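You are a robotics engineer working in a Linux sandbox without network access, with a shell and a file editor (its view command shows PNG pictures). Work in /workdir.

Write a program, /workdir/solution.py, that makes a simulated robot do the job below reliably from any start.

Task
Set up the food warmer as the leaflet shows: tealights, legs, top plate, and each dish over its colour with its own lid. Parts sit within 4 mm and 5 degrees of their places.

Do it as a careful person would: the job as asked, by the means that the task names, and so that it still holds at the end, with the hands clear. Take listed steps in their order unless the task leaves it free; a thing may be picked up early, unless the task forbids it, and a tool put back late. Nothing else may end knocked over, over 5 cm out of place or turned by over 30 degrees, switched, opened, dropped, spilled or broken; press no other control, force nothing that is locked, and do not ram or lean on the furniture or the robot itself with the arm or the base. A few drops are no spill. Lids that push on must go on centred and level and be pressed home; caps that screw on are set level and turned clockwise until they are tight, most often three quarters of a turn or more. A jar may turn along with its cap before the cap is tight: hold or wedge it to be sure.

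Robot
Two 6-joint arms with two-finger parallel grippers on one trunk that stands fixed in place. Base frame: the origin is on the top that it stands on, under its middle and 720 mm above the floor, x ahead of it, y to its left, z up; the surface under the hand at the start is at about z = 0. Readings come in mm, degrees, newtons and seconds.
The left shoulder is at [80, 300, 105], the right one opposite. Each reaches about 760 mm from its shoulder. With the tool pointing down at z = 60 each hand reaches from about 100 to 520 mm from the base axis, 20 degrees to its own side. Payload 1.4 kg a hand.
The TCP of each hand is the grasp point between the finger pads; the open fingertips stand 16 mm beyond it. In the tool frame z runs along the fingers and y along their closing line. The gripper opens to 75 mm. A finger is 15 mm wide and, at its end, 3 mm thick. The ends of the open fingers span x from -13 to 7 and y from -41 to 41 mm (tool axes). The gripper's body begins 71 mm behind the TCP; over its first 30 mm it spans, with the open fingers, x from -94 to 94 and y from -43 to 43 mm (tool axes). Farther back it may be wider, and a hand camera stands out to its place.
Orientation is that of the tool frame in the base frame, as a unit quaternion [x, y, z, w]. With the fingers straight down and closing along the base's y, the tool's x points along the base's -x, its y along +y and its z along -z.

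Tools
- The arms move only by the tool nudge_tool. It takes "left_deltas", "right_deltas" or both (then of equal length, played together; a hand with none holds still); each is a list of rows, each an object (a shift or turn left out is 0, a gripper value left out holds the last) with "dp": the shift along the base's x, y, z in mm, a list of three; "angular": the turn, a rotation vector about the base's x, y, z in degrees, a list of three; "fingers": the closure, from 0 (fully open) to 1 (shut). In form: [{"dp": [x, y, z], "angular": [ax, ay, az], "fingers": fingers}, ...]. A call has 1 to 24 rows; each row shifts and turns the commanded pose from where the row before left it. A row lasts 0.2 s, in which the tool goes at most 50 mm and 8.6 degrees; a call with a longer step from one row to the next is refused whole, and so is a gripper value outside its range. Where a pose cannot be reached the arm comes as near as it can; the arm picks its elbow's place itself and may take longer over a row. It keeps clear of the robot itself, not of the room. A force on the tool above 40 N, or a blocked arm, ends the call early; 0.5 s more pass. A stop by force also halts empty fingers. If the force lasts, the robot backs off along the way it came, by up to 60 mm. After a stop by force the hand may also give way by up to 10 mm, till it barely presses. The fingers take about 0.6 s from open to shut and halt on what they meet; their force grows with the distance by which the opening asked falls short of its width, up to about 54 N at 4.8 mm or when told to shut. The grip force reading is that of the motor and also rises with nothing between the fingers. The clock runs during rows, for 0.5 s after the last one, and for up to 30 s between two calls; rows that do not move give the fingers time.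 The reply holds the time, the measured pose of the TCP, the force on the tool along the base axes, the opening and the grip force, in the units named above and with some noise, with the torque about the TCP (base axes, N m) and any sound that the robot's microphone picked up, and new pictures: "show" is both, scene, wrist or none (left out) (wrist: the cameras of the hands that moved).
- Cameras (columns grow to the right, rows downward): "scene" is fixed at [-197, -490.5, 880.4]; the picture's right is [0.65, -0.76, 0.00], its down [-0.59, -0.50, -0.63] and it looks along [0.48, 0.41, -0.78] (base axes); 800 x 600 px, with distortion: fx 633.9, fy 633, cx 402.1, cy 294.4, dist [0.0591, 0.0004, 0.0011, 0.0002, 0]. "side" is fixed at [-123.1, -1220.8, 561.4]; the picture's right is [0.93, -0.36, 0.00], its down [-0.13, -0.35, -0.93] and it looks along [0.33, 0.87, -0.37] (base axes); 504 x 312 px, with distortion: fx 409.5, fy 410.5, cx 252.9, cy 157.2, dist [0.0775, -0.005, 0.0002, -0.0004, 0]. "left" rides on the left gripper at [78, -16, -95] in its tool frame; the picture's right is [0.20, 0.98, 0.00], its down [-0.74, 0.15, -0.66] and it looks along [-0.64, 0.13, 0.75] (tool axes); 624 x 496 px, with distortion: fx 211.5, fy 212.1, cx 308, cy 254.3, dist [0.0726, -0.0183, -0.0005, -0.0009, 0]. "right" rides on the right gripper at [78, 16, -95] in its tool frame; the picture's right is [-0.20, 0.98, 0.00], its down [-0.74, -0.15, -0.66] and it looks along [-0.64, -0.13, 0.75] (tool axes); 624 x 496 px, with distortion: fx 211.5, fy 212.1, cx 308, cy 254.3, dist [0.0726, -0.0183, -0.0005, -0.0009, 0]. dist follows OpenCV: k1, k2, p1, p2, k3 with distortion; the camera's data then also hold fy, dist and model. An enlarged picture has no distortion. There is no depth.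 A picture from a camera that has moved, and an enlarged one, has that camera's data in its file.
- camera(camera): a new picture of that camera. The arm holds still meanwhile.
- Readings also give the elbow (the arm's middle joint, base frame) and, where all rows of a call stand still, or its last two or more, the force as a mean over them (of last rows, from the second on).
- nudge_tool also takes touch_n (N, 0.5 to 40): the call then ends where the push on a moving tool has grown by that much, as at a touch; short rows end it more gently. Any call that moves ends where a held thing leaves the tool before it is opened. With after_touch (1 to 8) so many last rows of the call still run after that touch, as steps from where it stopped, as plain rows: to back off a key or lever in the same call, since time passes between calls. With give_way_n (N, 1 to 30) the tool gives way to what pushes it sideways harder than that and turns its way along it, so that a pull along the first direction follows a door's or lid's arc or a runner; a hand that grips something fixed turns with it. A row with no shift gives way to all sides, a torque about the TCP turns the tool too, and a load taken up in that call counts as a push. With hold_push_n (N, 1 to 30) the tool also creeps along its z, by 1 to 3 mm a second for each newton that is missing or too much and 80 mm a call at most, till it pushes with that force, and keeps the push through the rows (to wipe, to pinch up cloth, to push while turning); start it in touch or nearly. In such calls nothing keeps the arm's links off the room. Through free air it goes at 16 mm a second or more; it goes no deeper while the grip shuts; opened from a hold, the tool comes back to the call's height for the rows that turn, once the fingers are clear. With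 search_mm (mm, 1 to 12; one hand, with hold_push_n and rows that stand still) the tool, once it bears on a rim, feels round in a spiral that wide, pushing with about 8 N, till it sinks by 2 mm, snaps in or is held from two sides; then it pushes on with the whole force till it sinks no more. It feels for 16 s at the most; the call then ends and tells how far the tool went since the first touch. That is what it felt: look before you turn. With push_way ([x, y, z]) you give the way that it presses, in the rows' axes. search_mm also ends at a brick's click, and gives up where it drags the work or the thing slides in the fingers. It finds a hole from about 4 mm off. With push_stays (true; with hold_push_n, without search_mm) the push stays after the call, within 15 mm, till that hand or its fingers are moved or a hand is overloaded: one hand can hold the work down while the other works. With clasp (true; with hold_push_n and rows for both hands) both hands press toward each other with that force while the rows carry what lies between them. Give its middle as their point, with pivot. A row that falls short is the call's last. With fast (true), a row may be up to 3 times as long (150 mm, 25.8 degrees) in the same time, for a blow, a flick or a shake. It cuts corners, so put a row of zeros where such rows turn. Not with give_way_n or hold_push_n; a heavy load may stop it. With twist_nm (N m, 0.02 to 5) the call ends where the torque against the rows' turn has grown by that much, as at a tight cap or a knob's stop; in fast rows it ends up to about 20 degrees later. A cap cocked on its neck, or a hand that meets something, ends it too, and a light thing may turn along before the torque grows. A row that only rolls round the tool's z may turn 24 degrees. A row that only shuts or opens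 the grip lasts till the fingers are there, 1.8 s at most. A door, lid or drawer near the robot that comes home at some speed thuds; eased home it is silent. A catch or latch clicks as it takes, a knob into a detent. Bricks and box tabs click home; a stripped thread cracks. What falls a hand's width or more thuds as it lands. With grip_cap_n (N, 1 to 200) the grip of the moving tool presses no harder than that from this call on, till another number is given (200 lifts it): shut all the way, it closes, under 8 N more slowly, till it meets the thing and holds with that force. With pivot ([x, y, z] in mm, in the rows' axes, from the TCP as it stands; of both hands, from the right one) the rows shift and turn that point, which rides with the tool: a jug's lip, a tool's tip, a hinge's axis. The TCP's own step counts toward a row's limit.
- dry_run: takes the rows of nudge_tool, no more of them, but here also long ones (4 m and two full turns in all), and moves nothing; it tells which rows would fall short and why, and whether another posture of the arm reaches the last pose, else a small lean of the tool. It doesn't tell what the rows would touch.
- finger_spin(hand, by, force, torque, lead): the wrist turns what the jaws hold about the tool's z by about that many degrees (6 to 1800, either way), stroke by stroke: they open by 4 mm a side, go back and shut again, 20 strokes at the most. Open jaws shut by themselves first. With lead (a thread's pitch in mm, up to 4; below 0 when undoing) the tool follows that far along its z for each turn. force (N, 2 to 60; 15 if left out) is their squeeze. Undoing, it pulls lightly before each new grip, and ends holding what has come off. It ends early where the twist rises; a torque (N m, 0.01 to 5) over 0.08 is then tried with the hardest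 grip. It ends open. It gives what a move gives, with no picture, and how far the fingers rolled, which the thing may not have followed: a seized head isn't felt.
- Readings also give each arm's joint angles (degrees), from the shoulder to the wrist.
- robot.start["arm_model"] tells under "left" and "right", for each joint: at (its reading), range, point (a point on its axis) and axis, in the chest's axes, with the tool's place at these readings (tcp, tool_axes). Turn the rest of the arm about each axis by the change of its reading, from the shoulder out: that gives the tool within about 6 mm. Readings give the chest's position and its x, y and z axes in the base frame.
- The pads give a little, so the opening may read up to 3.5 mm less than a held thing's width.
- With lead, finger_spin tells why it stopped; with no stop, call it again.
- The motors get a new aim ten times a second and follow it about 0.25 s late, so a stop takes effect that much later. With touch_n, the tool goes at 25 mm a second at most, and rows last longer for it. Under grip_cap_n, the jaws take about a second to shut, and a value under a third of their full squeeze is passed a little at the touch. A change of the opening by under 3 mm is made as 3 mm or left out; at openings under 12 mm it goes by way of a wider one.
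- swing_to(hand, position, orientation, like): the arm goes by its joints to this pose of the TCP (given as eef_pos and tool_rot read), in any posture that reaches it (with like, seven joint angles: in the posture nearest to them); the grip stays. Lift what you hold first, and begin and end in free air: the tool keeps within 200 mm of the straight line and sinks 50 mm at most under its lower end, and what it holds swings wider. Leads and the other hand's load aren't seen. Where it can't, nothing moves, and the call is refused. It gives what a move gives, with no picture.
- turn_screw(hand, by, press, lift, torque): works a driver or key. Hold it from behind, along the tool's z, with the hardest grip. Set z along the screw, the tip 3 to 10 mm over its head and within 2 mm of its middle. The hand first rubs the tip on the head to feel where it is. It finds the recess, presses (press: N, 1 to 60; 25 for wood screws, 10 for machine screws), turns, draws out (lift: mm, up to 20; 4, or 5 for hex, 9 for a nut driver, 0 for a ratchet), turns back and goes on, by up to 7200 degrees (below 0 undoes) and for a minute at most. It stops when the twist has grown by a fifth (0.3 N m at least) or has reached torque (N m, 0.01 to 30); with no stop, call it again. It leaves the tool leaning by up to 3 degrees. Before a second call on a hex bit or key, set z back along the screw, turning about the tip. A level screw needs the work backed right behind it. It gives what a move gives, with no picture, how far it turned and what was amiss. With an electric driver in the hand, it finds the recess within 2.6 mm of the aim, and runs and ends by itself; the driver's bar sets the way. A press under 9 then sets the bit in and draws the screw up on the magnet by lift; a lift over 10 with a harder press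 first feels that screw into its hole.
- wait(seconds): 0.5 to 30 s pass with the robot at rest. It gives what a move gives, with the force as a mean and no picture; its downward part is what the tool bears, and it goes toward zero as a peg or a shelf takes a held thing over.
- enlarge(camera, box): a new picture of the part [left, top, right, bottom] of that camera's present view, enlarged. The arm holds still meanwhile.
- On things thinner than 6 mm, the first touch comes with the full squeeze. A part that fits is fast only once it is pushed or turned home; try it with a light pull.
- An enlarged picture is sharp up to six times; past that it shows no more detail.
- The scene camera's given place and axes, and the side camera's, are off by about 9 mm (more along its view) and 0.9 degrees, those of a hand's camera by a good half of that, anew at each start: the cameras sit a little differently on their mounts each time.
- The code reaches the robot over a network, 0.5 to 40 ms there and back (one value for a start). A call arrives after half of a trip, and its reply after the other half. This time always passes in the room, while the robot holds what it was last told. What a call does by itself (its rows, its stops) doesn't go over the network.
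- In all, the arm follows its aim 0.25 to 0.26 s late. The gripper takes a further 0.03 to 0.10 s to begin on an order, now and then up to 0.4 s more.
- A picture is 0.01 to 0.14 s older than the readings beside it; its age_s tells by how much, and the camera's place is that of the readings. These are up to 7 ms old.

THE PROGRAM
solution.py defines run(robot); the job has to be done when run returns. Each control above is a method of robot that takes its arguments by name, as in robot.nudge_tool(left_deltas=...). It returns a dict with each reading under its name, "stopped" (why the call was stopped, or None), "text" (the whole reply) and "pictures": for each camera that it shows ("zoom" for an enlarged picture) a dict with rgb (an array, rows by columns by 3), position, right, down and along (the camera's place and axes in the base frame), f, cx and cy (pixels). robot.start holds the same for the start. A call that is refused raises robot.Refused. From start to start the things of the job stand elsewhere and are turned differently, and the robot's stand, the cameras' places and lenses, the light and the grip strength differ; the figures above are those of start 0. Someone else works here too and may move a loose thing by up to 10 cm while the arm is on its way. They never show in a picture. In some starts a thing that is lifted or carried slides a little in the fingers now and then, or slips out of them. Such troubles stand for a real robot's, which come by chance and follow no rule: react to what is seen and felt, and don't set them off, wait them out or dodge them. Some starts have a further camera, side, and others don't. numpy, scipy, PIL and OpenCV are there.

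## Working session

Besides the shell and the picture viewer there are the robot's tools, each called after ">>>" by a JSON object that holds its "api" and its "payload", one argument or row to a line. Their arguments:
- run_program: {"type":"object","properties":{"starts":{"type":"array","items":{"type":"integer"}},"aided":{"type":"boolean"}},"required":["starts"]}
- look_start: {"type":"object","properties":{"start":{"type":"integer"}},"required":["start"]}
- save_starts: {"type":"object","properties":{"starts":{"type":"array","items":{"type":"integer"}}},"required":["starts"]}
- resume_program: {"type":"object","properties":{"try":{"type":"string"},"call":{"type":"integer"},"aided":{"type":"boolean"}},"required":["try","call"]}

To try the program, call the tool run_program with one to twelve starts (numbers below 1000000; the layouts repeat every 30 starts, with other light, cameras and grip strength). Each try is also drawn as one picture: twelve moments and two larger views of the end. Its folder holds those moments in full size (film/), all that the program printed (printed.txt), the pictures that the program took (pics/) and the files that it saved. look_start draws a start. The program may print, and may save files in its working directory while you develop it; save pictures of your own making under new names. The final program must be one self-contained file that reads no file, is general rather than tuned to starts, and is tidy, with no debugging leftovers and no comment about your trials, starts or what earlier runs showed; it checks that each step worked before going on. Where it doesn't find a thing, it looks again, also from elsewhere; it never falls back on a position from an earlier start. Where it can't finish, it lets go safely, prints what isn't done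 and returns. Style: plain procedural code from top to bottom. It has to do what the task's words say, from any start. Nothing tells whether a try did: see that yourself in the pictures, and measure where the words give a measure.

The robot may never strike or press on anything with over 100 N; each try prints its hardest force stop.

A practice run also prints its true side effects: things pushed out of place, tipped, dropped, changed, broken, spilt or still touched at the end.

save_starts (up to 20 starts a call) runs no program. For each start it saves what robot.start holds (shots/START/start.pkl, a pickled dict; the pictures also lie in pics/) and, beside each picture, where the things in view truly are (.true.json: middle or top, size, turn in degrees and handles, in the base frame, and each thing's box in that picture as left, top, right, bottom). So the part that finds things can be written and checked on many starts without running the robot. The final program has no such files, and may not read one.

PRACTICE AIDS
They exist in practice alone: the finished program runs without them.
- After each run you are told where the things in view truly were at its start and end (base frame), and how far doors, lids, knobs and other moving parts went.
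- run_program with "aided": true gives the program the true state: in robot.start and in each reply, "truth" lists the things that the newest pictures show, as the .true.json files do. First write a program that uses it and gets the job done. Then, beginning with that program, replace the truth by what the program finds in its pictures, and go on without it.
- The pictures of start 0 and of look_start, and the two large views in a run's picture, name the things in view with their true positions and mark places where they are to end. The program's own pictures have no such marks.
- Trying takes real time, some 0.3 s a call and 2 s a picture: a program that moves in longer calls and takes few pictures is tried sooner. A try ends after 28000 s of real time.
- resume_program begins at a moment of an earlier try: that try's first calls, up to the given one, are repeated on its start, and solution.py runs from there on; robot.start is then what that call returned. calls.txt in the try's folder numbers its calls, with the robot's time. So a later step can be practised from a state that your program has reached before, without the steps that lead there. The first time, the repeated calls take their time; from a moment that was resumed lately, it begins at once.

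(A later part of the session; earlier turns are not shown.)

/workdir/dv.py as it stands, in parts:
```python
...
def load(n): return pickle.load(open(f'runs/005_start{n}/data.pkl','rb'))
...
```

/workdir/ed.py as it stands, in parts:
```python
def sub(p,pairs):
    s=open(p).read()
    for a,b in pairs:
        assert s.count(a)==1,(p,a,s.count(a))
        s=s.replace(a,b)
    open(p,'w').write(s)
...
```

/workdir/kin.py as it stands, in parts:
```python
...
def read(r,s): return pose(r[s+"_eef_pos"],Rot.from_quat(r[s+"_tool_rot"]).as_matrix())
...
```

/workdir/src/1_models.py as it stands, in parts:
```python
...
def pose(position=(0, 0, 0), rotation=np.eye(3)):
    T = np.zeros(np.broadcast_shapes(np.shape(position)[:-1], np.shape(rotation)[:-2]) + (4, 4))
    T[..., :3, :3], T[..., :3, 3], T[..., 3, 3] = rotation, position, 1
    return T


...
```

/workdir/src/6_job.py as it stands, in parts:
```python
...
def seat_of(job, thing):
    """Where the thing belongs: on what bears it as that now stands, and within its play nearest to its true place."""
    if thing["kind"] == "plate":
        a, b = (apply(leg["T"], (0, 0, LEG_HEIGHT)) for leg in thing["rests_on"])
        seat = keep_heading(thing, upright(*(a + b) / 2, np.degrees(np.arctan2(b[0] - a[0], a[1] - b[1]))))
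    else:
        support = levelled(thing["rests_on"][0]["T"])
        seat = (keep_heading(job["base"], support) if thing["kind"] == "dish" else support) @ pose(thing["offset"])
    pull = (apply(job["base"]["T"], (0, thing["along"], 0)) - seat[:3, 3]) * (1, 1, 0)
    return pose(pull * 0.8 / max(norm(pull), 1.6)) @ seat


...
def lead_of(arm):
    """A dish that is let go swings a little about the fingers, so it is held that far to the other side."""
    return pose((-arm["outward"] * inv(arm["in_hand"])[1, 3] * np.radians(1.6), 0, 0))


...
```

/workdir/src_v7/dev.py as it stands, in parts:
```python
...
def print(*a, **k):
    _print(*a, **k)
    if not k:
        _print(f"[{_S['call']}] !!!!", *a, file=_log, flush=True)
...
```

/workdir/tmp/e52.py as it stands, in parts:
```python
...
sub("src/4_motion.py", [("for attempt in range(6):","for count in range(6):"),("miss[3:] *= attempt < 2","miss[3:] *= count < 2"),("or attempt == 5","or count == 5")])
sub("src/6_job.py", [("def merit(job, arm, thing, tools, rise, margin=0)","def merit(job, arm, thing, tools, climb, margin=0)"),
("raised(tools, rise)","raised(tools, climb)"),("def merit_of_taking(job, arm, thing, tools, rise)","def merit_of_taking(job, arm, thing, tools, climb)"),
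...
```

>>> {"api": "run_program", "payload": {
  "starts": [74,75,76,77,78,79,80,81,82,83,84,85]
}}

```text
start 74: the program ran to its end; ended at 1011 s after 653 calls; force stops 0; side effects: none; picture: runs/030_start74/film.png
truly, at the start (base frame, mm): warmer leg middle [441.0, 215.0, 53.0], turned 0.0 degrees; warmer leg middle [441.0, 338.0, 53.0], turned 0.0 degrees; top plate middle [406.0, -190.0, 40.0], turned -90.0 degrees; tealight middle [473.0, 40.0, 16.0], turned -90.0 degrees; red dish middle [221.0, 185.0, 27.0], turned -90.0 degrees; red dish lid middle [331.0, -450.0, 29.0], turned -90.0 degrees; tealight middle [473.0, 112.0, 16.0], turned -90.0 degrees; yellow dish middle [346.0, 205.0, 27.0], turned -90.0 degrees; yellow dish lid middle [445.0, -450.0, 29.0], turned -90.0 degrees; tealight middle [371.0, 325.0, 16.0], turned -90.0 degrees; green dish middle [271.0, 315.0, 27.0], turned -90.0 degrees; green dish lid middle [217.0, -450.0, 29.0], turned -90.0 degrees; warmer base middle [241.0, -190.0, 21.0], turned -90.0 degrees; warmer parts board middle [331.0, -60.0, 10.0], turned -90.0 degrees; blue drying cloth middle [602.0, -497.0, 22.0], its own corners [[544.0, -388.0, 1.0], [603.0, -503.0, 1.0], [513.0, -625.0, 13.0], [666.0, -511.0, 1.0]], 18% lying open; food warmer leaflet middle [609.0, -35.0, 133.0], turned -90.0 degrees
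truly, at the end (base frame, mm): warmer leg middle [241.0, -348.0, 66.0], turned -90.0 degrees; warmer leg middle [241.0, -32.0, 66.0], turned -90.0 degrees; top plate middle [240.0, -190.0, 117.0], turned -90.0 degrees; tealight middle [241.0, -287.0, 30.0], turned 101.0 degrees; red dish middle [239.0, -90.0, 86.0], turned -59.0 degrees; red dish lid middle [240.0, -92.0, 119.0], turned -30.0 degrees; tealight middle [241.0, -190.0, 30.0], turned -114.0 degrees; yellow dish middle [241.0, -191.0, 86.0], turned -156.0 degrees; yellow dish lid middle [241.0, -191.0, 119.0], turned 12.0 degrees; tealight middle [241.0, -92.0, 30.0], turned 108.0 degrees; green dish middle [242.0, -290.0, 86.0], turned -149.0 degrees; green dish lid middle [242.0, -289.0, 119.0], turned -47.0 degrees; warmer base middle [241.0, -190.0, 21.0], turned -90.0 degrees; blue drying cloth middle [602.0, -497.0, 22.0], its own corners [[544.0, -388.0, 1.0], [603.0, -503.0, 1.0], [513.0, -625.0, 13.0], [666.0, -511.0, 1.0]], 18% lying open; warmer parts board middle [331.0, -60.0, 10.0], turned -90.0 degrees
Setback: the leg 1 has shifted in the fingers.
Setback: the leg 1 isn't where it was.
The food warmer is set up.

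start 75: the program ran to its end; ended at 1069 s after 692 calls; force stops 0; side effects: none; picture: runs/030_start75/film.png
truly, at the start (base frame, mm): warmer leg middle [441.0, 215.0, 53.0], turned 0.0 degrees; warmer leg middle [441.0, 338.0, 53.0], turned 0.0 degrees; top plate middle [406.0, -190.0, 40.0], turned -90.0 degrees; tealight middle [473.0, 40.0, 16.0], turned -90.0 degrees; red dish middle [221.0, 185.0, 27.0], turned -90.0 degrees; red dish lid middle [331.0, -450.0, 29.0], turned -90.0 degrees; tealight middle [473.0, 112.0, 16.0], turned -90.0 degrees; yellow dish middle [346.0, 205.0, 27.0], turned -90.0 degrees; yellow dish lid middle [445.0, -450.0, 29.0], turned -90.0 degrees; tealight middle [371.0, 325.0, 16.0], turned -90.0 degrees; green dish middle [271.0, 315.0, 27.0], turned -90.0 degrees; green dish lid middle [217.0, -450.0, 29.0], turned -90.0 degrees; warmer base middle [241.0, -190.0, 21.0], turned -90.0 degrees; warmer parts board middle [331.0, -60.0, 10.0], turned -90.0 degrees; blue drying cloth middle [602.0, -497.0, 22.0], its own corners [[544.0, -388.0, 1.0], [603.0, -503.0, 1.0], [513.0, -625.0, 13.0], [666.0, -511.0, 1.0]], 18% lying open; food warmer leaflet middle [599.0, -60.0, 133.0], turned -90.0 degrees
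truly, at the end (base frame, mm): warmer leg middle [241.0, -348.0, 66.0], turned -90.0 degrees; warmer leg middle [241.0, -32.0, 66.0], turned -90.0 degrees; top plate middle [240.0, -189.0, 117.0], turned -90.0 degrees; tealight middle [241.0, -288.0, 30.0], turned 127.0 degrees; red dish middle [239.0, -89.0, 86.0], turned -92.0 degrees; red dish lid middle [239.0, -91.0, 119.0], turned -35.0 degrees; tealight middle [242.0, -190.0, 30.0], turned -96.0 degrees; yellow dish middle [242.0, -191.0, 86.0], turned -138.0 degrees; yellow dish lid middle [242.0, -189.0, 119.0], turned -59.0 degrees; tealight middle [240.0, -93.0, 30.0], turned 108.0 degrees; green dish middle [239.0, -286.0, 86.0], turned -143.0 degrees; green dish lid middle [239.0, -288.0, 119.0], turned -65.0 degrees; warmer base middle [241.0, -190.0, 21.0], turned -90.0 degrees; warmer parts board middle [331.0, -60.0, 10.0], turned -90.0 degrees; blue drying cloth middle [602.0, -497.0, 22.0], its own corners [[544.0, -388.0, 1.0], [603.0, -503.0, 1.0], [513.0, -625.0, 13.0], [666.0, -511.0, 1.0]], 18% lying open
Setback: the yellow dish slipped out of the right hand.
The food warmer is set up.

start 76: the program ran to its end; ended at 969 s after 606 calls; force stops 0; side effects: none; picture: runs/030_start76/film.png
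truly, at the start (base frame, mm): warmer leg middle [441.0, 215.0, 53.0], turned 0.0 degrees; warmer leg middle [441.0, 338.0, 53.0], turned 0.0 degrees; top plate middle [406.0, -190.0, 40.0], turned -90.0 degrees; tealight middle [473.0, 40.0, 16.0], turned -90.0 degrees; red dish middle [221.0, 185.0, 27.0], turned -90.0 degrees; red dish lid middle [331.0, -450.0, 29.0], turned -90.0 degrees; tealight middle [473.0, 112.0, 16.0], turned -90.0 degrees; yellow dish middle [346.0, 205.0, 27.0], turned -90.0 degrees; yellow dish lid middle [445.0, -450.0, 29.0], turned -90.0 degrees; tealight middle [371.0, 325.0, 16.0], turned -90.0 degrees; green dish middle [271.0, 315.0, 27.0], turned -90.0 degrees; green dish lid middle [217.0, -450.0, 29.0], turned -90.0 degrees; warmer base middle [241.0, -190.0, 21.0], turned -90.0 degrees; warmer parts board middle [331.0, -60.0, 10.0], turned -90.0 degrees; blue drying cloth middle [602.0, -497.0, 22.0], its own corners [[544.0, -388.0, 1.0], [603.0, -503.0, 1.0], [513.0, -625.0, 13.0], [666.0, -511.0, 1.0]], 18% lying open; food warmer leaflet middle [603.0, -37.0, 133.0], turned -90.0 degrees
truly, at the end (base frame, mm): warmer leg middle [242.0, -348.0, 66.0], turned -90.0 degrees; warmer leg middle [241.0, -32.0, 66.0], turned -90.0 degrees; top plate middle [241.0, -191.0, 117.0], turned -90.0 degrees; tealight middle [241.0, -288.0, 30.0], turned 125.0 degrees; red dish middle [239.0, -91.0, 86.0], turned -66.0 degrees; red dish lid middle [239.0, -91.0, 119.0], turned -29.0 degrees; tealight middle [241.0, -190.0, 30.0], turned -71.0 degrees; yellow dish middle [241.0, -192.0, 86.0], turned -124.0 degrees; yellow dish lid middle [242.0, -191.0, 119.0], turned 6.0 degrees; tealight middle [240.0, -92.0, 30.0],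 turned 108.0 degrees; green dish middle [241.0, -288.0, 86.0], turned -148.0 degrees; green dish lid middle [242.0, -289.0, 119.0], turned -47.0 degrees; warmer base middle [241.0, -190.0, 21.0], turned -90.0 degrees; blue drying cloth middle [602.0, -497.0, 22.0], its own corners [[544.0, -388.0, 1.0], [603.0, -503.0, 1.0], [513.0, -625.0, 13.0], [666.0, -511.0, 1.0]], 18% lying open; warmer parts board middle [331.0, -60.0, 10.0], turned -90.0 degrees
The food warmer is set up.

start 77: the program ran to its end; ended at 992 s after 638 calls; force stops 0; side effects: none; picture: runs/030_start77/film.png
truly, at the start (base frame, mm): warmer leg middle [441.0, 215.0, 53.0], turned 0.0 degrees; warmer leg middle [441.0, 338.0, 53.0], turned 0.0 degrees; top plate middle [406.0, -190.0, 40.0], turned -90.0 degrees; tealight middle [473.0, 40.0, 16.0], turned -90.0 degrees; red dish middle [221.0, 185.0, 27.0], turned -90.0 degrees; red dish lid middle [331.0, -450.0, 29.0], turned -90.0 degrees; tealight middle [473.0, 112.0, 16.0], turned -90.0 degrees; yellow dish middle [346.0, 205.0, 27.0], turned -90.0 degrees; yellow dish lid middle [445.0, -450.0, 29.0], turned -90.0 degrees; tealight middle [371.0, 325.0, 16.0], turned -90.0 degrees; green dish middle [271.0, 315.0, 27.0], turned -90.0 degrees; green dish lid middle [217.0, -450.0, 29.0], turned -90.0 degrees; warmer base middle [241.0, -190.0, 21.0], turned -90.0 degrees; warmer parts board middle [331.0, -60.0, 10.0], turned -90.0 degrees; blue drying cloth middle [602.0, -497.0, 22.0], its own corners [[544.0, -388.0, 1.0], [603.0, -503.0, 1.0], [513.0, -625.0, 13.0], [666.0, -511.0, 1.0]], 18% lying open; food warmer leaflet middle [599.0, -60.0, 133.0], turned -90.0 degrees
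truly, at the end (base frame, mm): warmer leg middle [242.0, -348.0, 66.0], turned -90.0 degrees; warmer leg middle [241.0, -32.0, 66.0], turned -90.0 degrees; top plate middle [240.0, -190.0, 117.0], turned -90.0 degrees; tealight middle [241.0, -287.0, 30.0], turned 134.0 degrees; red dish middle [241.0, -91.0, 86.0], turned -150.0 degrees; red dish lid middle [242.0, -92.0, 119.0], turned -34.0 degrees; tealight middle [241.0, -190.0, 30.0], turned -101.0 degrees; yellow dish middle [241.0, -190.0, 86.0], turned -120.0 degrees; yellow dish lid middle [242.0, -189.0, 119.0], turned -59.0 degrees; tealight middle [240.0, -92.0, 30.0], turned 109.0 degrees; green dish middle [242.0, -289.0, 86.0], turned -155.0 degrees; green dish lid middle [242.0, -289.0, 119.0], turned -64.0 degrees; warmer base middle [241.0, -190.0, 21.0], turned -90.0 degrees; warmer parts board middle [331.0, -60.0, 10.0], turned -90.0 degrees; blue drying cloth middle [602.0, -497.0, 22.0], its own corners [[544.0, -388.0, 1.0], [603.0, -503.0, 1.0], [513.0, -625.0, 13.0], [666.0, -511.0, 1.0]], 18% lying open
Setback: the leg 1 slid in the fingers and has been put back.
The food warmer is set up.

start 78: the program ran to its end; ended at 1006 s after 638 calls; force stops 0; side effects: none; picture: runs/030_start78/film.png
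truly, at the start (base frame, mm): warmer leg middle [441.0, 215.0, 53.0], turned 0.0 degrees; warmer leg middle [441.0, 338.0, 53.0], turned 0.0 degrees; top plate middle [406.0, -190.0, 40.0], turned -90.0 degrees; tealight middle [473.0, 40.0, 16.0], turned -90.0 degrees; red dish middle [221.0, 185.0, 27.0], turned -90.0 degrees; red dish lid middle [331.0, -450.0, 29.0], turned -90.0 degrees; tealight middle [473.0, 112.0, 16.0], turned -90.0 degrees; yellow dish middle [346.0, 205.0, 27.0], turned -90.0 degrees; yellow dish lid middle [445.0, -450.0, 29.0], turned -90.0 degrees; tealight middle [371.0, 325.0, 16.0], turned -90.0 degrees; green dish middle [271.0, 315.0, 27.0], turned -90.0 degrees; green dish lid middle [217.0, -450.0, 29.0], turned -90.0 degrees; warmer base middle [241.0, -190.0, 21.0], turned -90.0 degrees; food warmer leaflet middle [609.0, -124.0, 133.0], turned -90.0 degrees; warmer parts board middle [331.0, -60.0, 10.0], turned -90.0 degrees; blue drying cloth middle [602.0, -497.0, 22.0], its own corners [[544.0, -388.0, 1.0], [603.0, -503.0, 1.0], [513.0, -625.0, 13.0], [666.0, -511.0, 1.0]], 18% lying open
truly, at the end (base frame, mm): warmer leg middle [241.0, -348.0, 66.0], turned -90.0 degrees; warmer leg middle [241.0, -32.0, 66.0], turned -90.0 degrees; top plate middle [240.0, -190.0, 117.0], turned -90.0 degrees; tealight middle [241.0, -289.0, 30.0], turned -162.0 degrees; red dish middle [240.0, -92.0, 86.0], turned -52.0 degrees; red dish lid middle [240.0, -92.0, 119.0], turned -30.0 degrees; tealight middle [241.0, -190.0, 30.0], turned -102.0 degrees; yellow dish middle [241.0, -190.0, 86.0], turned -134.0 degrees; yellow dish lid middle [242.0, -190.0, 119.0], turned 13.0 degrees; tealight middle [241.0, -92.0, 30.0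], turned 114.0 degrees; green dish middle [239.0, -288.0, 86.0], turned -137.0 degrees; green dish lid middle [241.0, -288.0, 119.0], turned -58.0 degrees; warmer base middle [241.0, -190.0, 21.0], turned -90.0 degrees; blue drying cloth middle [602.0, -497.0, 22.0], its own corners [[544.0, -388.0, 1.0], [603.0, -503.0, 1.0], [513.0, -625.0, 13.0], [666.0, -511.0, 1.0]], 18% lying open; warmer parts board middle [331.0, -60.0, 10.0], turned -90.0 degrees
Setback: the green lid has been moved.
The food warmer is set up.

start 79: the program ran to its end; ended at 974 s after 622 calls; force stops 0; side effects: none; picture: runs/030_start79/film.png
truly, at the start (base frame, mm): warmer leg middle [441.0, 215.0, 53.0], turned 0.0 degrees; warmer leg middle [441.0, 338.0, 53.0], turned 0.0 degrees; top plate middle [406.0, -190.0, 40.0], turned -90.0 degrees; tealight middle [473.0, 40.0, 16.0], turned -90.0 degrees; red dish middle [221.0, 185.0, 27.0], turned -90.0 degrees; red dish lid middle [331.0, -450.0, 29.0], turned -90.0 degrees; tealight middle [473.0, 112.0, 16.0], turned -90.0 degrees; yellow dish middle [346.0, 205.0, 27.0], turned -90.0 degrees; yellow dish lid middle [445.0, -450.0, 29.0], turned -90.0 degrees; tealight middle [371.0, 325.0, 16.0], turned -90.0 degrees; green dish middle [271.0, 315.0, 27.0], turned -90.0 degrees; green dish lid middle [217.0, -450.0, 29.0], turned -90.0 degrees; warmer base middle [241.0, -190.0, 21.0], turned -90.0 degrees; warmer parts board middle [331.0, -60.0, 10.0], turned -90.0 degrees; blue drying cloth middle [602.0, -497.0, 22.0], its own corners [[544.0, -388.0, 1.0], [603.0, -503.0, 1.0], [513.0, -625.0, 13.0], [666.0, -511.0, 1.0]], 18% lying open; food warmer leaflet middle [599.0, -60.0, 133.0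], turned -90.0 degrees
truly, at the end (base frame, mm): warmer leg middle [241.0, -348.0, 66.0], turned -90.0 degrees; warmer leg middle [240.0, -32.0, 66.0], turned -90.0 degrees; top plate middle [240.0, -190.0, 117.0], turned -90.0 degrees; tealight middle [241.0, -287.0, 30.0], turned -162.0 degrees; red dish middle [238.0, -91.0, 86.0], turned -59.0 degrees; red dish lid middle [239.0, -91.0, 119.0], turned -36.0 degrees; tealight middle [241.0, -190.0, 30.0], turned -102.0 degrees; yellow dish middle [241.0, -190.0, 86.0], turned -123.0 degrees; yellow dish lid middle [243.0, -189.0, 119.0], turned 11.0 degrees; tealight middle [241.0, -92.0, 30.0], turned 107.0 degrees; green dish middle [239.0, -289.0, 86.0], turned -139.0 degrees; green dish lid middle [240.0, -288.0, 119.0], turned -48.0 degrees; warmer base middle [241.0, -190.0, 21.0], turned -90.0 degrees; warmer parts board middle [331.0, -60.0, 10.0], turned -90.0 degrees; blue drying cloth middle [602.0, -497.0, 22.0], its own corners [[544.0, -388.0, 1.0], [603.0, -503.0, 1.0], [513.0, -625.0, 13.0], [666.0, -511.0, 1.0]], 18% lying open
The food warmer is set up.

start 80: the program ran to its end; ended at 992 s after 657 calls; force stops 0; side effects: none; picture: runs/030_start80/film.png
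truly, at the start (base frame, mm): warmer leg middle [441.0, 215.0, 53.0], turned 0.0 degrees; warmer leg middle [441.0, 338.0, 53.0], turned 0.0 degrees; top plate middle [406.0, -190.0, 40.0], turned -90.0 degrees; tealight middle [473.0, 40.0, 16.0], turned -90.0 degrees; red dish middle [221.0, 185.0, 27.0], turned -90.0 degrees; red dish lid middle [331.0, -450.0, 29.0], turned -90.0 degrees; tealight middle [473.0, 112.0, 16.0], turned -90.0 degrees; yellow dish middle [346.0, 205.0, 27.0], turned -90.0 degrees; yellow dish lid middle [445.0, -450.0, 29.0], turned -90.0 degrees; tealight middle [371.0, 325.0, 16.0], turned -90.0 degrees; green dish middle [271.0, 315.0, 27.0], turned -90.0 degrees; green dish lid middle [217.0, -450.0, 29.0], turned -90.0 degrees; warmer base middle [241.0, -190.0, 21.0], turned -90.0 degrees; warmer parts board middle [331.0, -60.0, 10.0], turned -90.0 degrees; blue drying cloth middle [602.0, -497.0, 22.0], its own corners [[544.0, -388.0, 1.0], [603.0, -503.0, 1.0], [513.0, -625.0, 13.0], [666.0, -511.0, 1.0]], 18% lying open; food warmer leaflet middle [599.0, -60.0, 133.0], turned -90.0 degrees
truly, at the end (base frame, mm): warmer leg middle [241.0, -348.0, 66.0], turned -90.0 degrees; warmer leg middle [241.0, -32.0, 66.0], turned -90.0 degrees; top plate middle [240.0, -189.0, 117.0], turned -90.0 degrees; tealight middle [241.0, -288.0, 30.0], turned -162.0 degrees; red dish middle [238.0, -90.0, 86.0], turned -76.0 degrees; red dish lid middle [237.0, -91.0, 119.0], turned -35.0 degrees; tealight middle [241.0, -190.0, 30.0], turned -90.0 degrees; yellow dish middle [240.0, -190.0, 86.0], turned -125.0 degrees; yellow dish lid middle [241.0, -190.0, 119.0], turned 7.0 degrees; tealight middle [240.0, -92.0, 30.0],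 turned 108.0 degrees; green dish middle [242.0, -288.0, 86.0], turned -134.0 degrees; green dish lid middle [243.0, -288.0, 119.0], turned -59.0 degrees; warmer base middle [241.0, -190.0, 21.0], turned -90.0 degrees; warmer parts board middle [331.0, -60.0, 10.0], turned -90.0 degrees; blue drying cloth middle [602.0, -497.0, 22.0], its own corners [[544.0, -388.0, 1.0], [603.0, -503.0, 1.0], [513.0, -625.0, 13.0], [666.0, -511.0, 1.0]], 18% lying open
The food warmer is set up.

start 81: the program ran to its end; ended at 1053 s after 663 calls; force stops 0; side effects: none; picture: runs/030_start81/film.png
truly, at the start (base frame, mm): warmer leg middle [441.0, 215.0, 53.0], turned 0.0 degrees; warmer leg middle [441.0, 338.0, 53.0], turned 0.0 degrees; top plate middle [406.0, -190.0, 40.0], turned -90.0 degrees; tealight middle [473.0, 40.0, 16.0], turned -90.0 degrees; red dish middle [221.0, 185.0, 27.0], turned -90.0 degrees; red dish lid middle [331.0, -450.0, 29.0], turned -90.0 degrees; tealight middle [473.0, 112.0, 16.0], turned -90.0 degrees; yellow dish middle [346.0, 205.0, 27.0], turned -90.0 degrees; yellow dish lid middle [445.0, -450.0, 29.0], turned -90.0 degrees; tealight middle [371.0, 325.0, 16.0], turned -90.0 degrees; green dish middle [271.0, 315.0, 27.0], turned -90.0 degrees; green dish lid middle [217.0, -450.0, 29.0], turned -90.0 degrees; warmer base middle [241.0, -190.0, 21.0], turned -90.0 degrees; warmer parts board middle [331.0, -60.0, 10.0], turned -90.0 degrees; blue drying cloth middle [602.0, -497.0, 22.0], its own corners [[544.0, -388.0, 1.0], [603.0, -503.0, 1.0], [513.0, -625.0, 13.0], [666.0, -511.0, 1.0]], 18% lying open; food warmer leaflet middle [599.0, -60.0, 133.0], turned -90.0 degrees
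truly, at the end (base frame, mm): warmer leg middle [242.0, -348.0, 66.0], turned -90.0 degrees; warmer leg middle [241.0, -32.0, 66.0], turned 90.0 degrees; top plate middle [242.0, -191.0, 117.0], turned -90.0 degrees; tealight middle [241.0, -288.0, 30.0], turned 119.0 degrees; red dish middle [241.0, -91.0, 86.0], turned -65.0 degrees; red dish lid middle [242.0, -90.0, 119.0], turned -30.0 degrees; tealight middle [241.0, -190.0, 30.0], turned -101.0 degrees; yellow dish middle [241.0, -191.0, 86.0], turned -121.0 degrees; yellow dish lid middle [242.0, -190.0, 119.0], turned 12.0 degrees; tealight middle [241.0, -93.0, 30.0], turned 105.0 degrees; green dish middle [242.0, -288.0, 86.0], turned -137.0 degrees; green dish lid middle [241.0, -289.0, 119.0], turned -42.0 degrees; warmer base middle [241.0, -190.0, 21.0], turned -90.0 degrees; warmer parts board middle [331.0, -60.0, 10.0], turned -90.0 degrees; blue drying cloth middle [602.0, -497.0, 22.0], its own corners [[544.0, -388.0, 1.0], [603.0, -503.0, 1.0], [513.0, -625.0, 13.0], [666.0, -511.0, 1.0]], 18% lying open
Setback: the leg 1 slid in the fingers and has been put back.
The food warmer is set up.

start 82: the program ran to its end; ended at 1063 s after 672 calls; force stops 0; side effects: none; picture: runs/030_start82/film.png
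truly, at the start (base frame, mm): warmer leg middle [441.0, 215.0, 53.0], turned 0.0 degrees; warmer leg middle [441.0, 338.0, 53.0], turned 0.0 degrees; top plate middle [406.0, -190.0, 40.0], turned -90.0 degrees; tealight middle [473.0, 40.0, 16.0], turned -90.0 degrees; red dish middle [221.0, 185.0, 27.0], turned -90.0 degrees; red dish lid middle [331.0, -450.0, 29.0], turned -90.0 degrees; tealight middle [473.0, 112.0, 16.0], turned -90.0 degrees; yellow dish middle [346.0, 205.0, 27.0], turned -90.0 degrees; yellow dish lid middle [445.0, -450.0, 29.0], turned -90.0 degrees; tealight middle [371.0, 325.0, 16.0], turned -90.0 degrees; green dish middle [271.0, 315.0, 27.0], turned -90.0 degrees; green dish lid middle [217.0, -450.0, 29.0], turned -90.0 degrees; warmer base middle [241.0, -190.0, 21.0], turned -90.0 degrees; food warmer leaflet middle [599.0, -115.0, 133.0], turned -90.0 degrees; warmer parts board middle [331.0, -60.0, 10.0], turned -90.0 degrees; blue drying cloth middle [602.0, -497.0, 22.0], its own corners [[544.0, -388.0, 1.0], [603.0, -503.0, 1.0], [513.0, -625.0, 13.0], [666.0, -511.0, 1.0]], 18% lying open
truly, at the end (base frame, mm): warmer leg middle [241.0, -349.0, 66.0], turned -90.0 degrees; warmer leg middle [241.0, -32.0, 66.0], turned 90.0 degrees; top plate middle [241.0, -191.0, 117.0], turned -90.0 degrees; tealight middle [241.0, -288.0, 30.0], turned 125.0 degrees; red dish middle [239.0, -92.0, 86.0], turned -55.0 degrees; red dish lid middle [241.0, -90.0, 119.0], turned -30.0 degrees; tealight middle [241.0, -190.0, 30.0], turned -49.0 degrees; yellow dish middle [241.0, -192.0, 86.0], turned -138.0 degrees; yellow dish lid middle [241.0, -192.0, 119.0], turned 12.0 degrees; tealight middle [240.0, -92.0, 30.0],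 turned 107.0 degrees; green dish middle [240.0, -288.0, 86.0], turned -138.0 degrees; green dish lid middle [240.0, -288.0, 119.0], turned -54.0 degrees; warmer base middle [241.0, -190.0, 21.0], turned -90.0 degrees; warmer parts board middle [331.0, -60.0, 10.0], turned -90.0 degrees; blue drying cloth middle [602.0, -497.0, 22.0], its own corners [[544.0, -388.0, 1.0], [603.0, -503.0, 1.0], [513.0, -625.0, 13.0], [666.0, -511.0, 1.0]], 18% lying open
The food warmer is set up.

start 83: the program ran to its end; ended at 986 s after 647 calls; force stops 0; side effects: none; picture: runs/030_start83/film.png
truly, at the start (base frame, mm): warmer leg middle [441.0, 215.0, 53.0], turned 0.0 degrees; warmer leg middle [441.0, 338.0, 53.0], turned 0.0 degrees; top plate middle [406.0, -190.0, 40.0], turned -90.0 degrees; tealight middle [473.0, 40.0, 16.0], turned -90.0 degrees; red dish middle [221.0, 185.0, 27.0], turned -90.0 degrees; red dish lid middle [331.0, -450.0, 29.0], turned -90.0 degrees; tealight middle [473.0, 112.0, 16.0], turned -90.0 degrees; yellow dish middle [346.0, 205.0, 27.0], turned -90.0 degrees; yellow dish lid middle [445.0, -450.0, 29.0], turned -90.0 degrees; tealight middle [371.0, 325.0, 16.0], turned -90.0 degrees; green dish middle [271.0, 315.0, 27.0], turned -90.0 degrees; green dish lid middle [217.0, -450.0, 29.0], turned -90.0 degrees; warmer base middle [241.0, -190.0, 21.0], turned -90.0 degrees; warmer parts board middle [331.0, -60.0, 10.0], turned -90.0 degrees; blue drying cloth middle [602.0, -497.0, 22.0], its own corners [[544.0, -388.0, 1.0], [603.0, -503.0, 1.0], [513.0, -625.0, 13.0], [666.0, -511.0, 1.0]], 18% lying open; food warmer leaflet middle [599.0, -60.0, 133.0], turned -90.0 degrees
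truly, at the end (base frame, mm): warmer leg middle [242.0, -348.0, 66.0], turned -90.0 degrees; warmer leg middle [242.0, -32.0, 66.0], turned -90.0 degrees; top plate middle [242.0, -191.0, 117.0], turned -90.0 degrees; tealight middle [241.0, -288.0, 30.0], turned -149.0 degrees; red dish middle [240.0, -91.0, 86.0], turned -171.0 degrees; red dish lid middle [240.0, -91.0, 119.0], turned -34.0 degrees; tealight middle [241.0, -190.0, 30.0], turned -89.0 degrees; yellow dish middle [241.0, -190.0, 86.0], turned -124.0 degrees; yellow dish lid middle [242.0, -190.0, 119.0], turned -58.0 degrees; tealight middle [241.0, -93.0, 30.0], turned 108.0 degrees; green dish middle [241.0, -290.0, 86.0], turned -142.0 degrees; green dish lid middle [241.0, -289.0, 119.0], turned -64.0 degrees; warmer base middle [241.0, -190.0, 21.0], turned -90.0 degrees; warmer parts board middle [331.0, -60.0, 10.0], turned -90.0 degrees; blue drying cloth middle [602.0, -497.0, 22.0], its own corners [[544.0, -388.0, 1.0], [603.0, -503.0, 1.0], [513.0, -625.0, 13.0], [666.0, -511.0, 1.0]], 18% lying open
Setback: the tealight 3 slipped out of the left hand.
The food warmer is set up.

start 84: the program ran to its end; ended at 1339 s after 823 calls; force stops 0; side effects: none; picture: runs/030_start84/film.png
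truly, at the start (base frame, mm): warmer leg middle [441.0, 215.0, 53.0], turned 0.0 degrees; warmer leg middle [441.0, 338.0, 53.0], turned 0.0 degrees; top plate middle [406.0, -190.0, 40.0], turned -90.0 degrees; tealight middle [473.0, 40.0, 16.0], turned -90.0 degrees; red dish middle [221.0, 185.0, 27.0], turned -90.0 degrees; red dish lid middle [331.0, -450.0, 29.0], turned -90.0 degrees; tealight middle [473.0, 112.0, 16.0], turned -90.0 degrees; yellow dish middle [346.0, 205.0, 27.0], turned -90.0 degrees; yellow dish lid middle [445.0, -450.0, 29.0], turned -90.0 degrees; tealight middle [371.0, 325.0, 16.0], turned -90.0 degrees; green dish middle [271.0, 315.0, 27.0], turned -90.0 degrees; green dish lid middle [217.0, -450.0, 29.0], turned -90.0 degrees; warmer base middle [241.0, -190.0, 21.0], turned -90.0 degrees; warmer parts board middle [331.0, -60.0, 10.0], turned -90.0 degrees; blue drying cloth middle [602.0, -497.0, 22.0], its own corners [[544.0, -388.0, 1.0], [603.0, -503.0, 1.0], [513.0, -625.0, 13.0], [666.0, -511.0, 1.0]], 18% lying open; food warmer leaflet middle [607.0, -61.0, 133.0], turned -90.0 degrees
truly, at the end (base frame, mm): warmer leg middle [241.0, -348.0, 66.0], turned -90.0 degrees; warmer leg middle [241.0, -32.0, 66.0], turned 90.0 degrees; top plate middle [241.0, -190.0, 117.0], turned -90.0 degrees; tealight middle [240.0, -288.0, 30.0], turned 113.0 degrees; red dish middle [240.0, -90.0, 86.0], turned -88.0 degrees; red dish lid middle [239.0, -92.0, 119.0], turned -23.0 degrees; tealight middle [241.0, -190.0, 30.0], turned -101.0 degrees; yellow dish middle [241.0, -191.0, 86.0], turned -130.0 degrees; yellow dish lid middle [242.0, -190.0, 119.0], turned 12.0 degrees; tealight middle [241.0, -93.0, 30.0],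 turned 107.0 degrees; green dish middle [242.0, -290.0, 86.0], turned -142.0 degrees; green dish lid middle [242.0, -289.0, 119.0], turned -64.0 degrees; warmer base middle [241.0, -190.0, 21.0], turned -90.0 degrees; blue drying cloth middle [602.0, -497.0, 22.0], its own corners [[544.0, -388.0, 1.0], [603.0, -503.0, 1.0], [513.0, -625.0, 13.0], [666.0, -511.0, 1.0]], 18% lying open; warmer parts board middle [331.0, -60.0, 10.0], turned -90.0 degrees
Setback: the plate slipped out of the left hand.
Setback: something is in the hand's way.
Setback: no way within reach.
Setback: something has been moved near the leg 2.
Setback: the green lid slipped out of the right hand.
The food warmer is set up.

start 85: the program ran to its end; ended at 941 s after 611 calls; force stops 0; side effects: none; picture: runs/030_start85/film.png
truly, at the start (base frame, mm): warmer leg middle [441.0, 215.0, 53.0], turned 0.0 degrees; warmer leg middle [441.0, 338.0, 53.0], turned 0.0 degrees; top plate middle [406.0, -190.0, 40.0], turned -90.0 degrees; tealight middle [473.0, 40.0, 16.0], turned -90.0 degrees; red dish middle [221.0, 185.0, 27.0], turned -90.0 degrees; red dish lid middle [331.0, -450.0, 29.0], turned -90.0 degrees; tealight middle [473.0, 112.0, 16.0], turned -90.0 degrees; yellow dish middle [346.0, 205.0, 27.0], turned -90.0 degrees; yellow dish lid middle [445.0, -450.0, 29.0], turned -90.0 degrees; tealight middle [371.0, 325.0, 16.0], turned -90.0 degrees; green dish middle [271.0, 315.0, 27.0], turned -90.0 degrees; green dish lid middle [217.0, -450.0, 29.0], turned -90.0 degrees; warmer base middle [241.0, -190.0, 21.0], turned -90.0 degrees; warmer parts board middle [331.0, -60.0, 10.0], turned -90.0 degrees; blue drying cloth middle [602.0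, -497.0, 22.0], its own corners [[544.0, -388.0, 1.0], [603.0, -503.0, 1.0], [513.0, -625.0, 13.0], [666.0, -511.0, 1.0]], 18% lying open; food warmer leaflet middle [599.0, -60.0, 133.0], turned -90.0 degrees
truly, at the end (base frame, mm): warmer leg middle [241.0, -348.0, 66.0], turned -90.0 degrees; warmer leg middle [241.0, -32.0, 66.0], turned -90.0 degrees; top plate middle [240.0, -190.0, 117.0], turned -90.0 degrees; tealight middle [241.0, -288.0, 30.0], turned -148.0 degrees; red dish middle [240.0, -94.0, 86.0], turned -150.0 degrees; red dish lid middle [240.0, -92.0, 119.0], turned -35.0 degrees; tealight middle [241.0, -190.0, 30.0], turned -83.0 degrees; yellow dish middle [242.0, -190.0, 86.0], turned -120.0 degrees; yellow dish lid middle [242.0, -190.0, 119.0], turned -60.0 degrees; tealight middle [242.0, -92.0, 30.0], turned 108.0 degrees; green dish middle [242.0, -287.0, 86.0], turned -149.0 degrees; green dish lid middle [243.0, -288.0, 119.0], turned -59.0 degrees; warmer base middle [241.0, -190.0, 21.0], turned -90.0 degrees; warmer parts board middle [331.0, -60.0, 10.0], turned -90.0 degrees; blue drying cloth middle [602.0, -497.0, 22.0], its own corners [[544.0, -388.0, 1.0], [603.0, -503.0, 1.0], [513.0, -625.0, 13.0], [666.0, -511.0, 1.0]], 18% lying open
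The food warmer is set up.
```

```bash
cd /workdir && ls runs/030_start84 runs/030_start84/film | head -30; cat runs/030_start84/printed.txt; grep -n -i "wait" runs/030_start84/calls.txt | head
```

```text
runs/030_start84:
calls.txt
film
film.png
pics
printed.txt
solution.py

runs/030_start84/film:
00_0s.png
01_35s.png
02_100s.png
03_153s.png
04_226s.png
05_327s.png
06_459s.png
07_636s.png
08_874s.png
09_1021s.png
10_1194s.png
11_1339s.png
Setback: the plate slipped out of the left hand.
Setback: something is in the hand's way.
Setback: no way within reach.
Setback: something has been moved near the leg 2.
Setback: the green lid slipped out of the right hand.
The food warmer is set up.
291:291 491.3 s wait
751:751 1213.7 s wait
```

View /workdir/runs/030_start84/film.png

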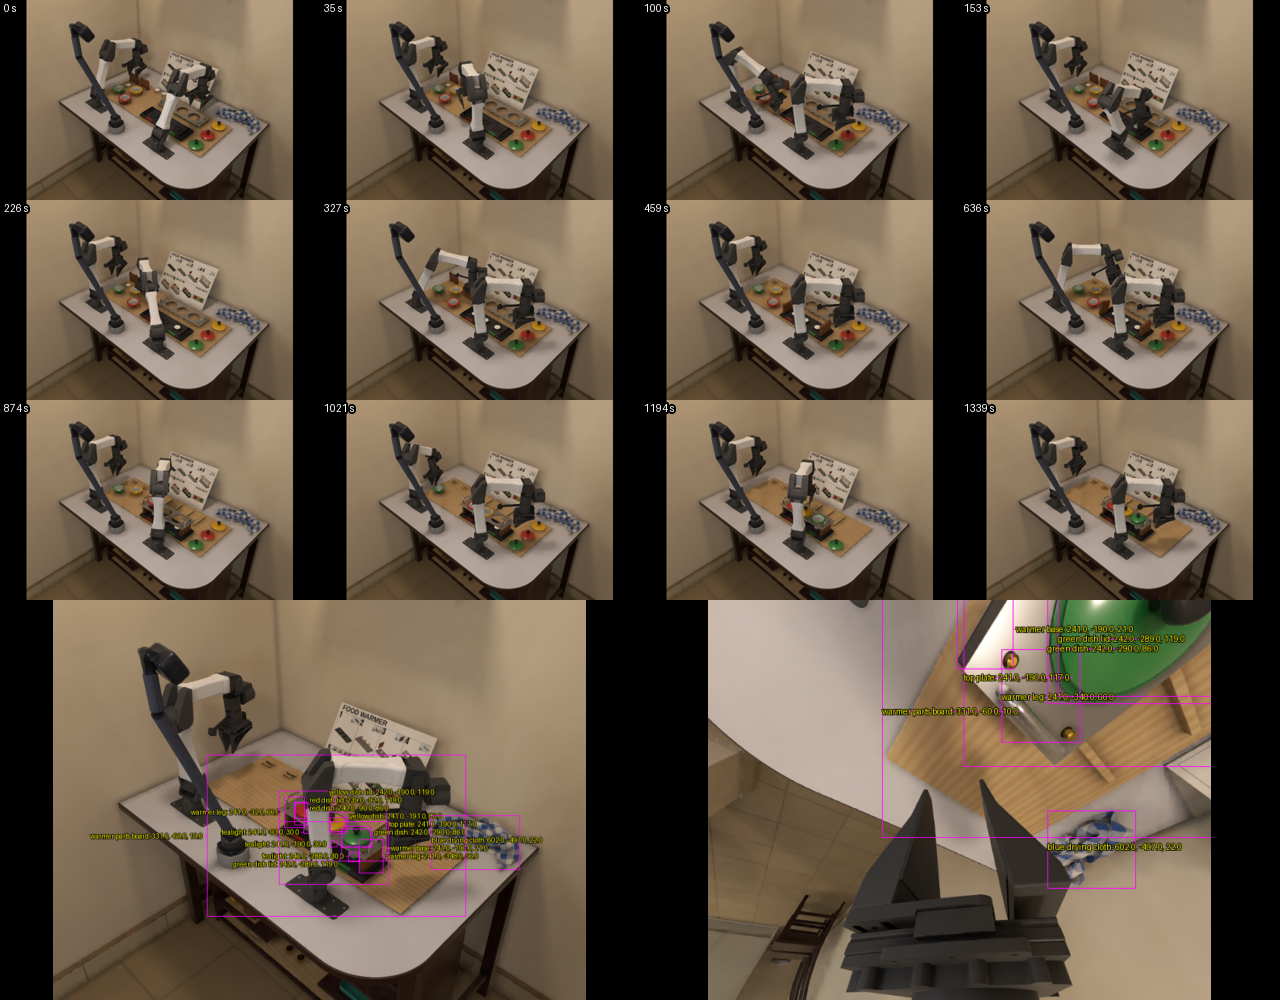

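```bash
cd /workdir && cat > tmp/e53.py <<'E'
from ed import *
sub("src/6_job.py", [
('''    """A dish that is let go swings a little about the fingers, so it is held that far to the other side."""
    return pose((-arm["outward"] * inv(arm["in_hand"])[1, 3] * np.radians(1.6), 0, 0))
''', '''    """A dish drifts toward the hand's camera and away from the fingers as it drops in. This makes up for that."""
    beside = np.sign(inv(arm["in_hand"])[1, 3])
    return pose((1.1 - 0.6 * beside * arm["outward"], 0.6 * beside + 0.9 * arm["outward"], 0))
'''),
("pose(pull * 0.8 / max(norm(pull), 1.6)) @ seat", "pose(pull * 1.4 / max(norm(pull), 2)) @ seat"),
])
E
PYTHONPATH=. python3 tmp/e53.py && ./build.sh dev && cat > fin2.py <<'E'
"""Final xy errors per part from the last truth of aided runs."""
import pickle,glob,sys,numpy as np,collections
np.set_printoptions(precision=1,suppress=True)
Y={'red':-92,'yellow':-190,'green':-288};E=collections.defaultdict(list)
for d in sorted(sum([glob.glob('runs/'+p+'*') for p in sys.argv[1:]],[])):
    fs=sorted(glob.glob(d+'/states/*truth.pk'))
    if not fs or 'is set up' not in open(d+'/printed.txt').read(): continue
    seen={}
    for x in pickle.load(open(fs[-1],'rb')):
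        for a in (x.get('things') if isinstance(x,dict) else x) or []: seen[a['name']]=np.array(a['centre'][:2])
    E['plate'].append(seen['top plate']-(241,-190))
    for c,y in Y.items():
        E[c+' dish'].append(seen[c+' dish']-(241,y));E[c+' lid'].append(seen[c+' dish lid']-(241,y));E[c+' lid-dish'].append(seen[c+' dish lid']-seen[c+' dish'])
for k,v in E.items(): v=np.array(v);print(k,len(v),v.mean(0),v.std(0),np.linalg.norm(v,axis=1).max().round(1))
E
python3 fin2.py 024 025 029
```

```text
plate 34 [-0.4 -0.1] [0.6 0.6] 1.4
red dish 34 [-0.8  1.1] [1.  1.2] 3.6
red lid 34 [-0.5  0.9] [0.9 0.9] 3.2
red lid-dish 34 [ 0.2 -0.1] [0.9 0.9] 2.8
yellow dish 34 [-0.9 -1.2] [1.1 0.7] 3.2
yellow lid 34 [ 0.  -0.3] [0.8 0.6] 2.2
yellow lid-dish 34 [0.9 0.9] [0.8 0.7] 2.2
green dish 34 [-0.7 -1.5] [1.1 0.8] 3.6
green lid 34 [-0.4 -1. ] [1. 1.] 3.6
green lid-dish 34 [0.3 0.5] [0.8 0.7] 2.2
```

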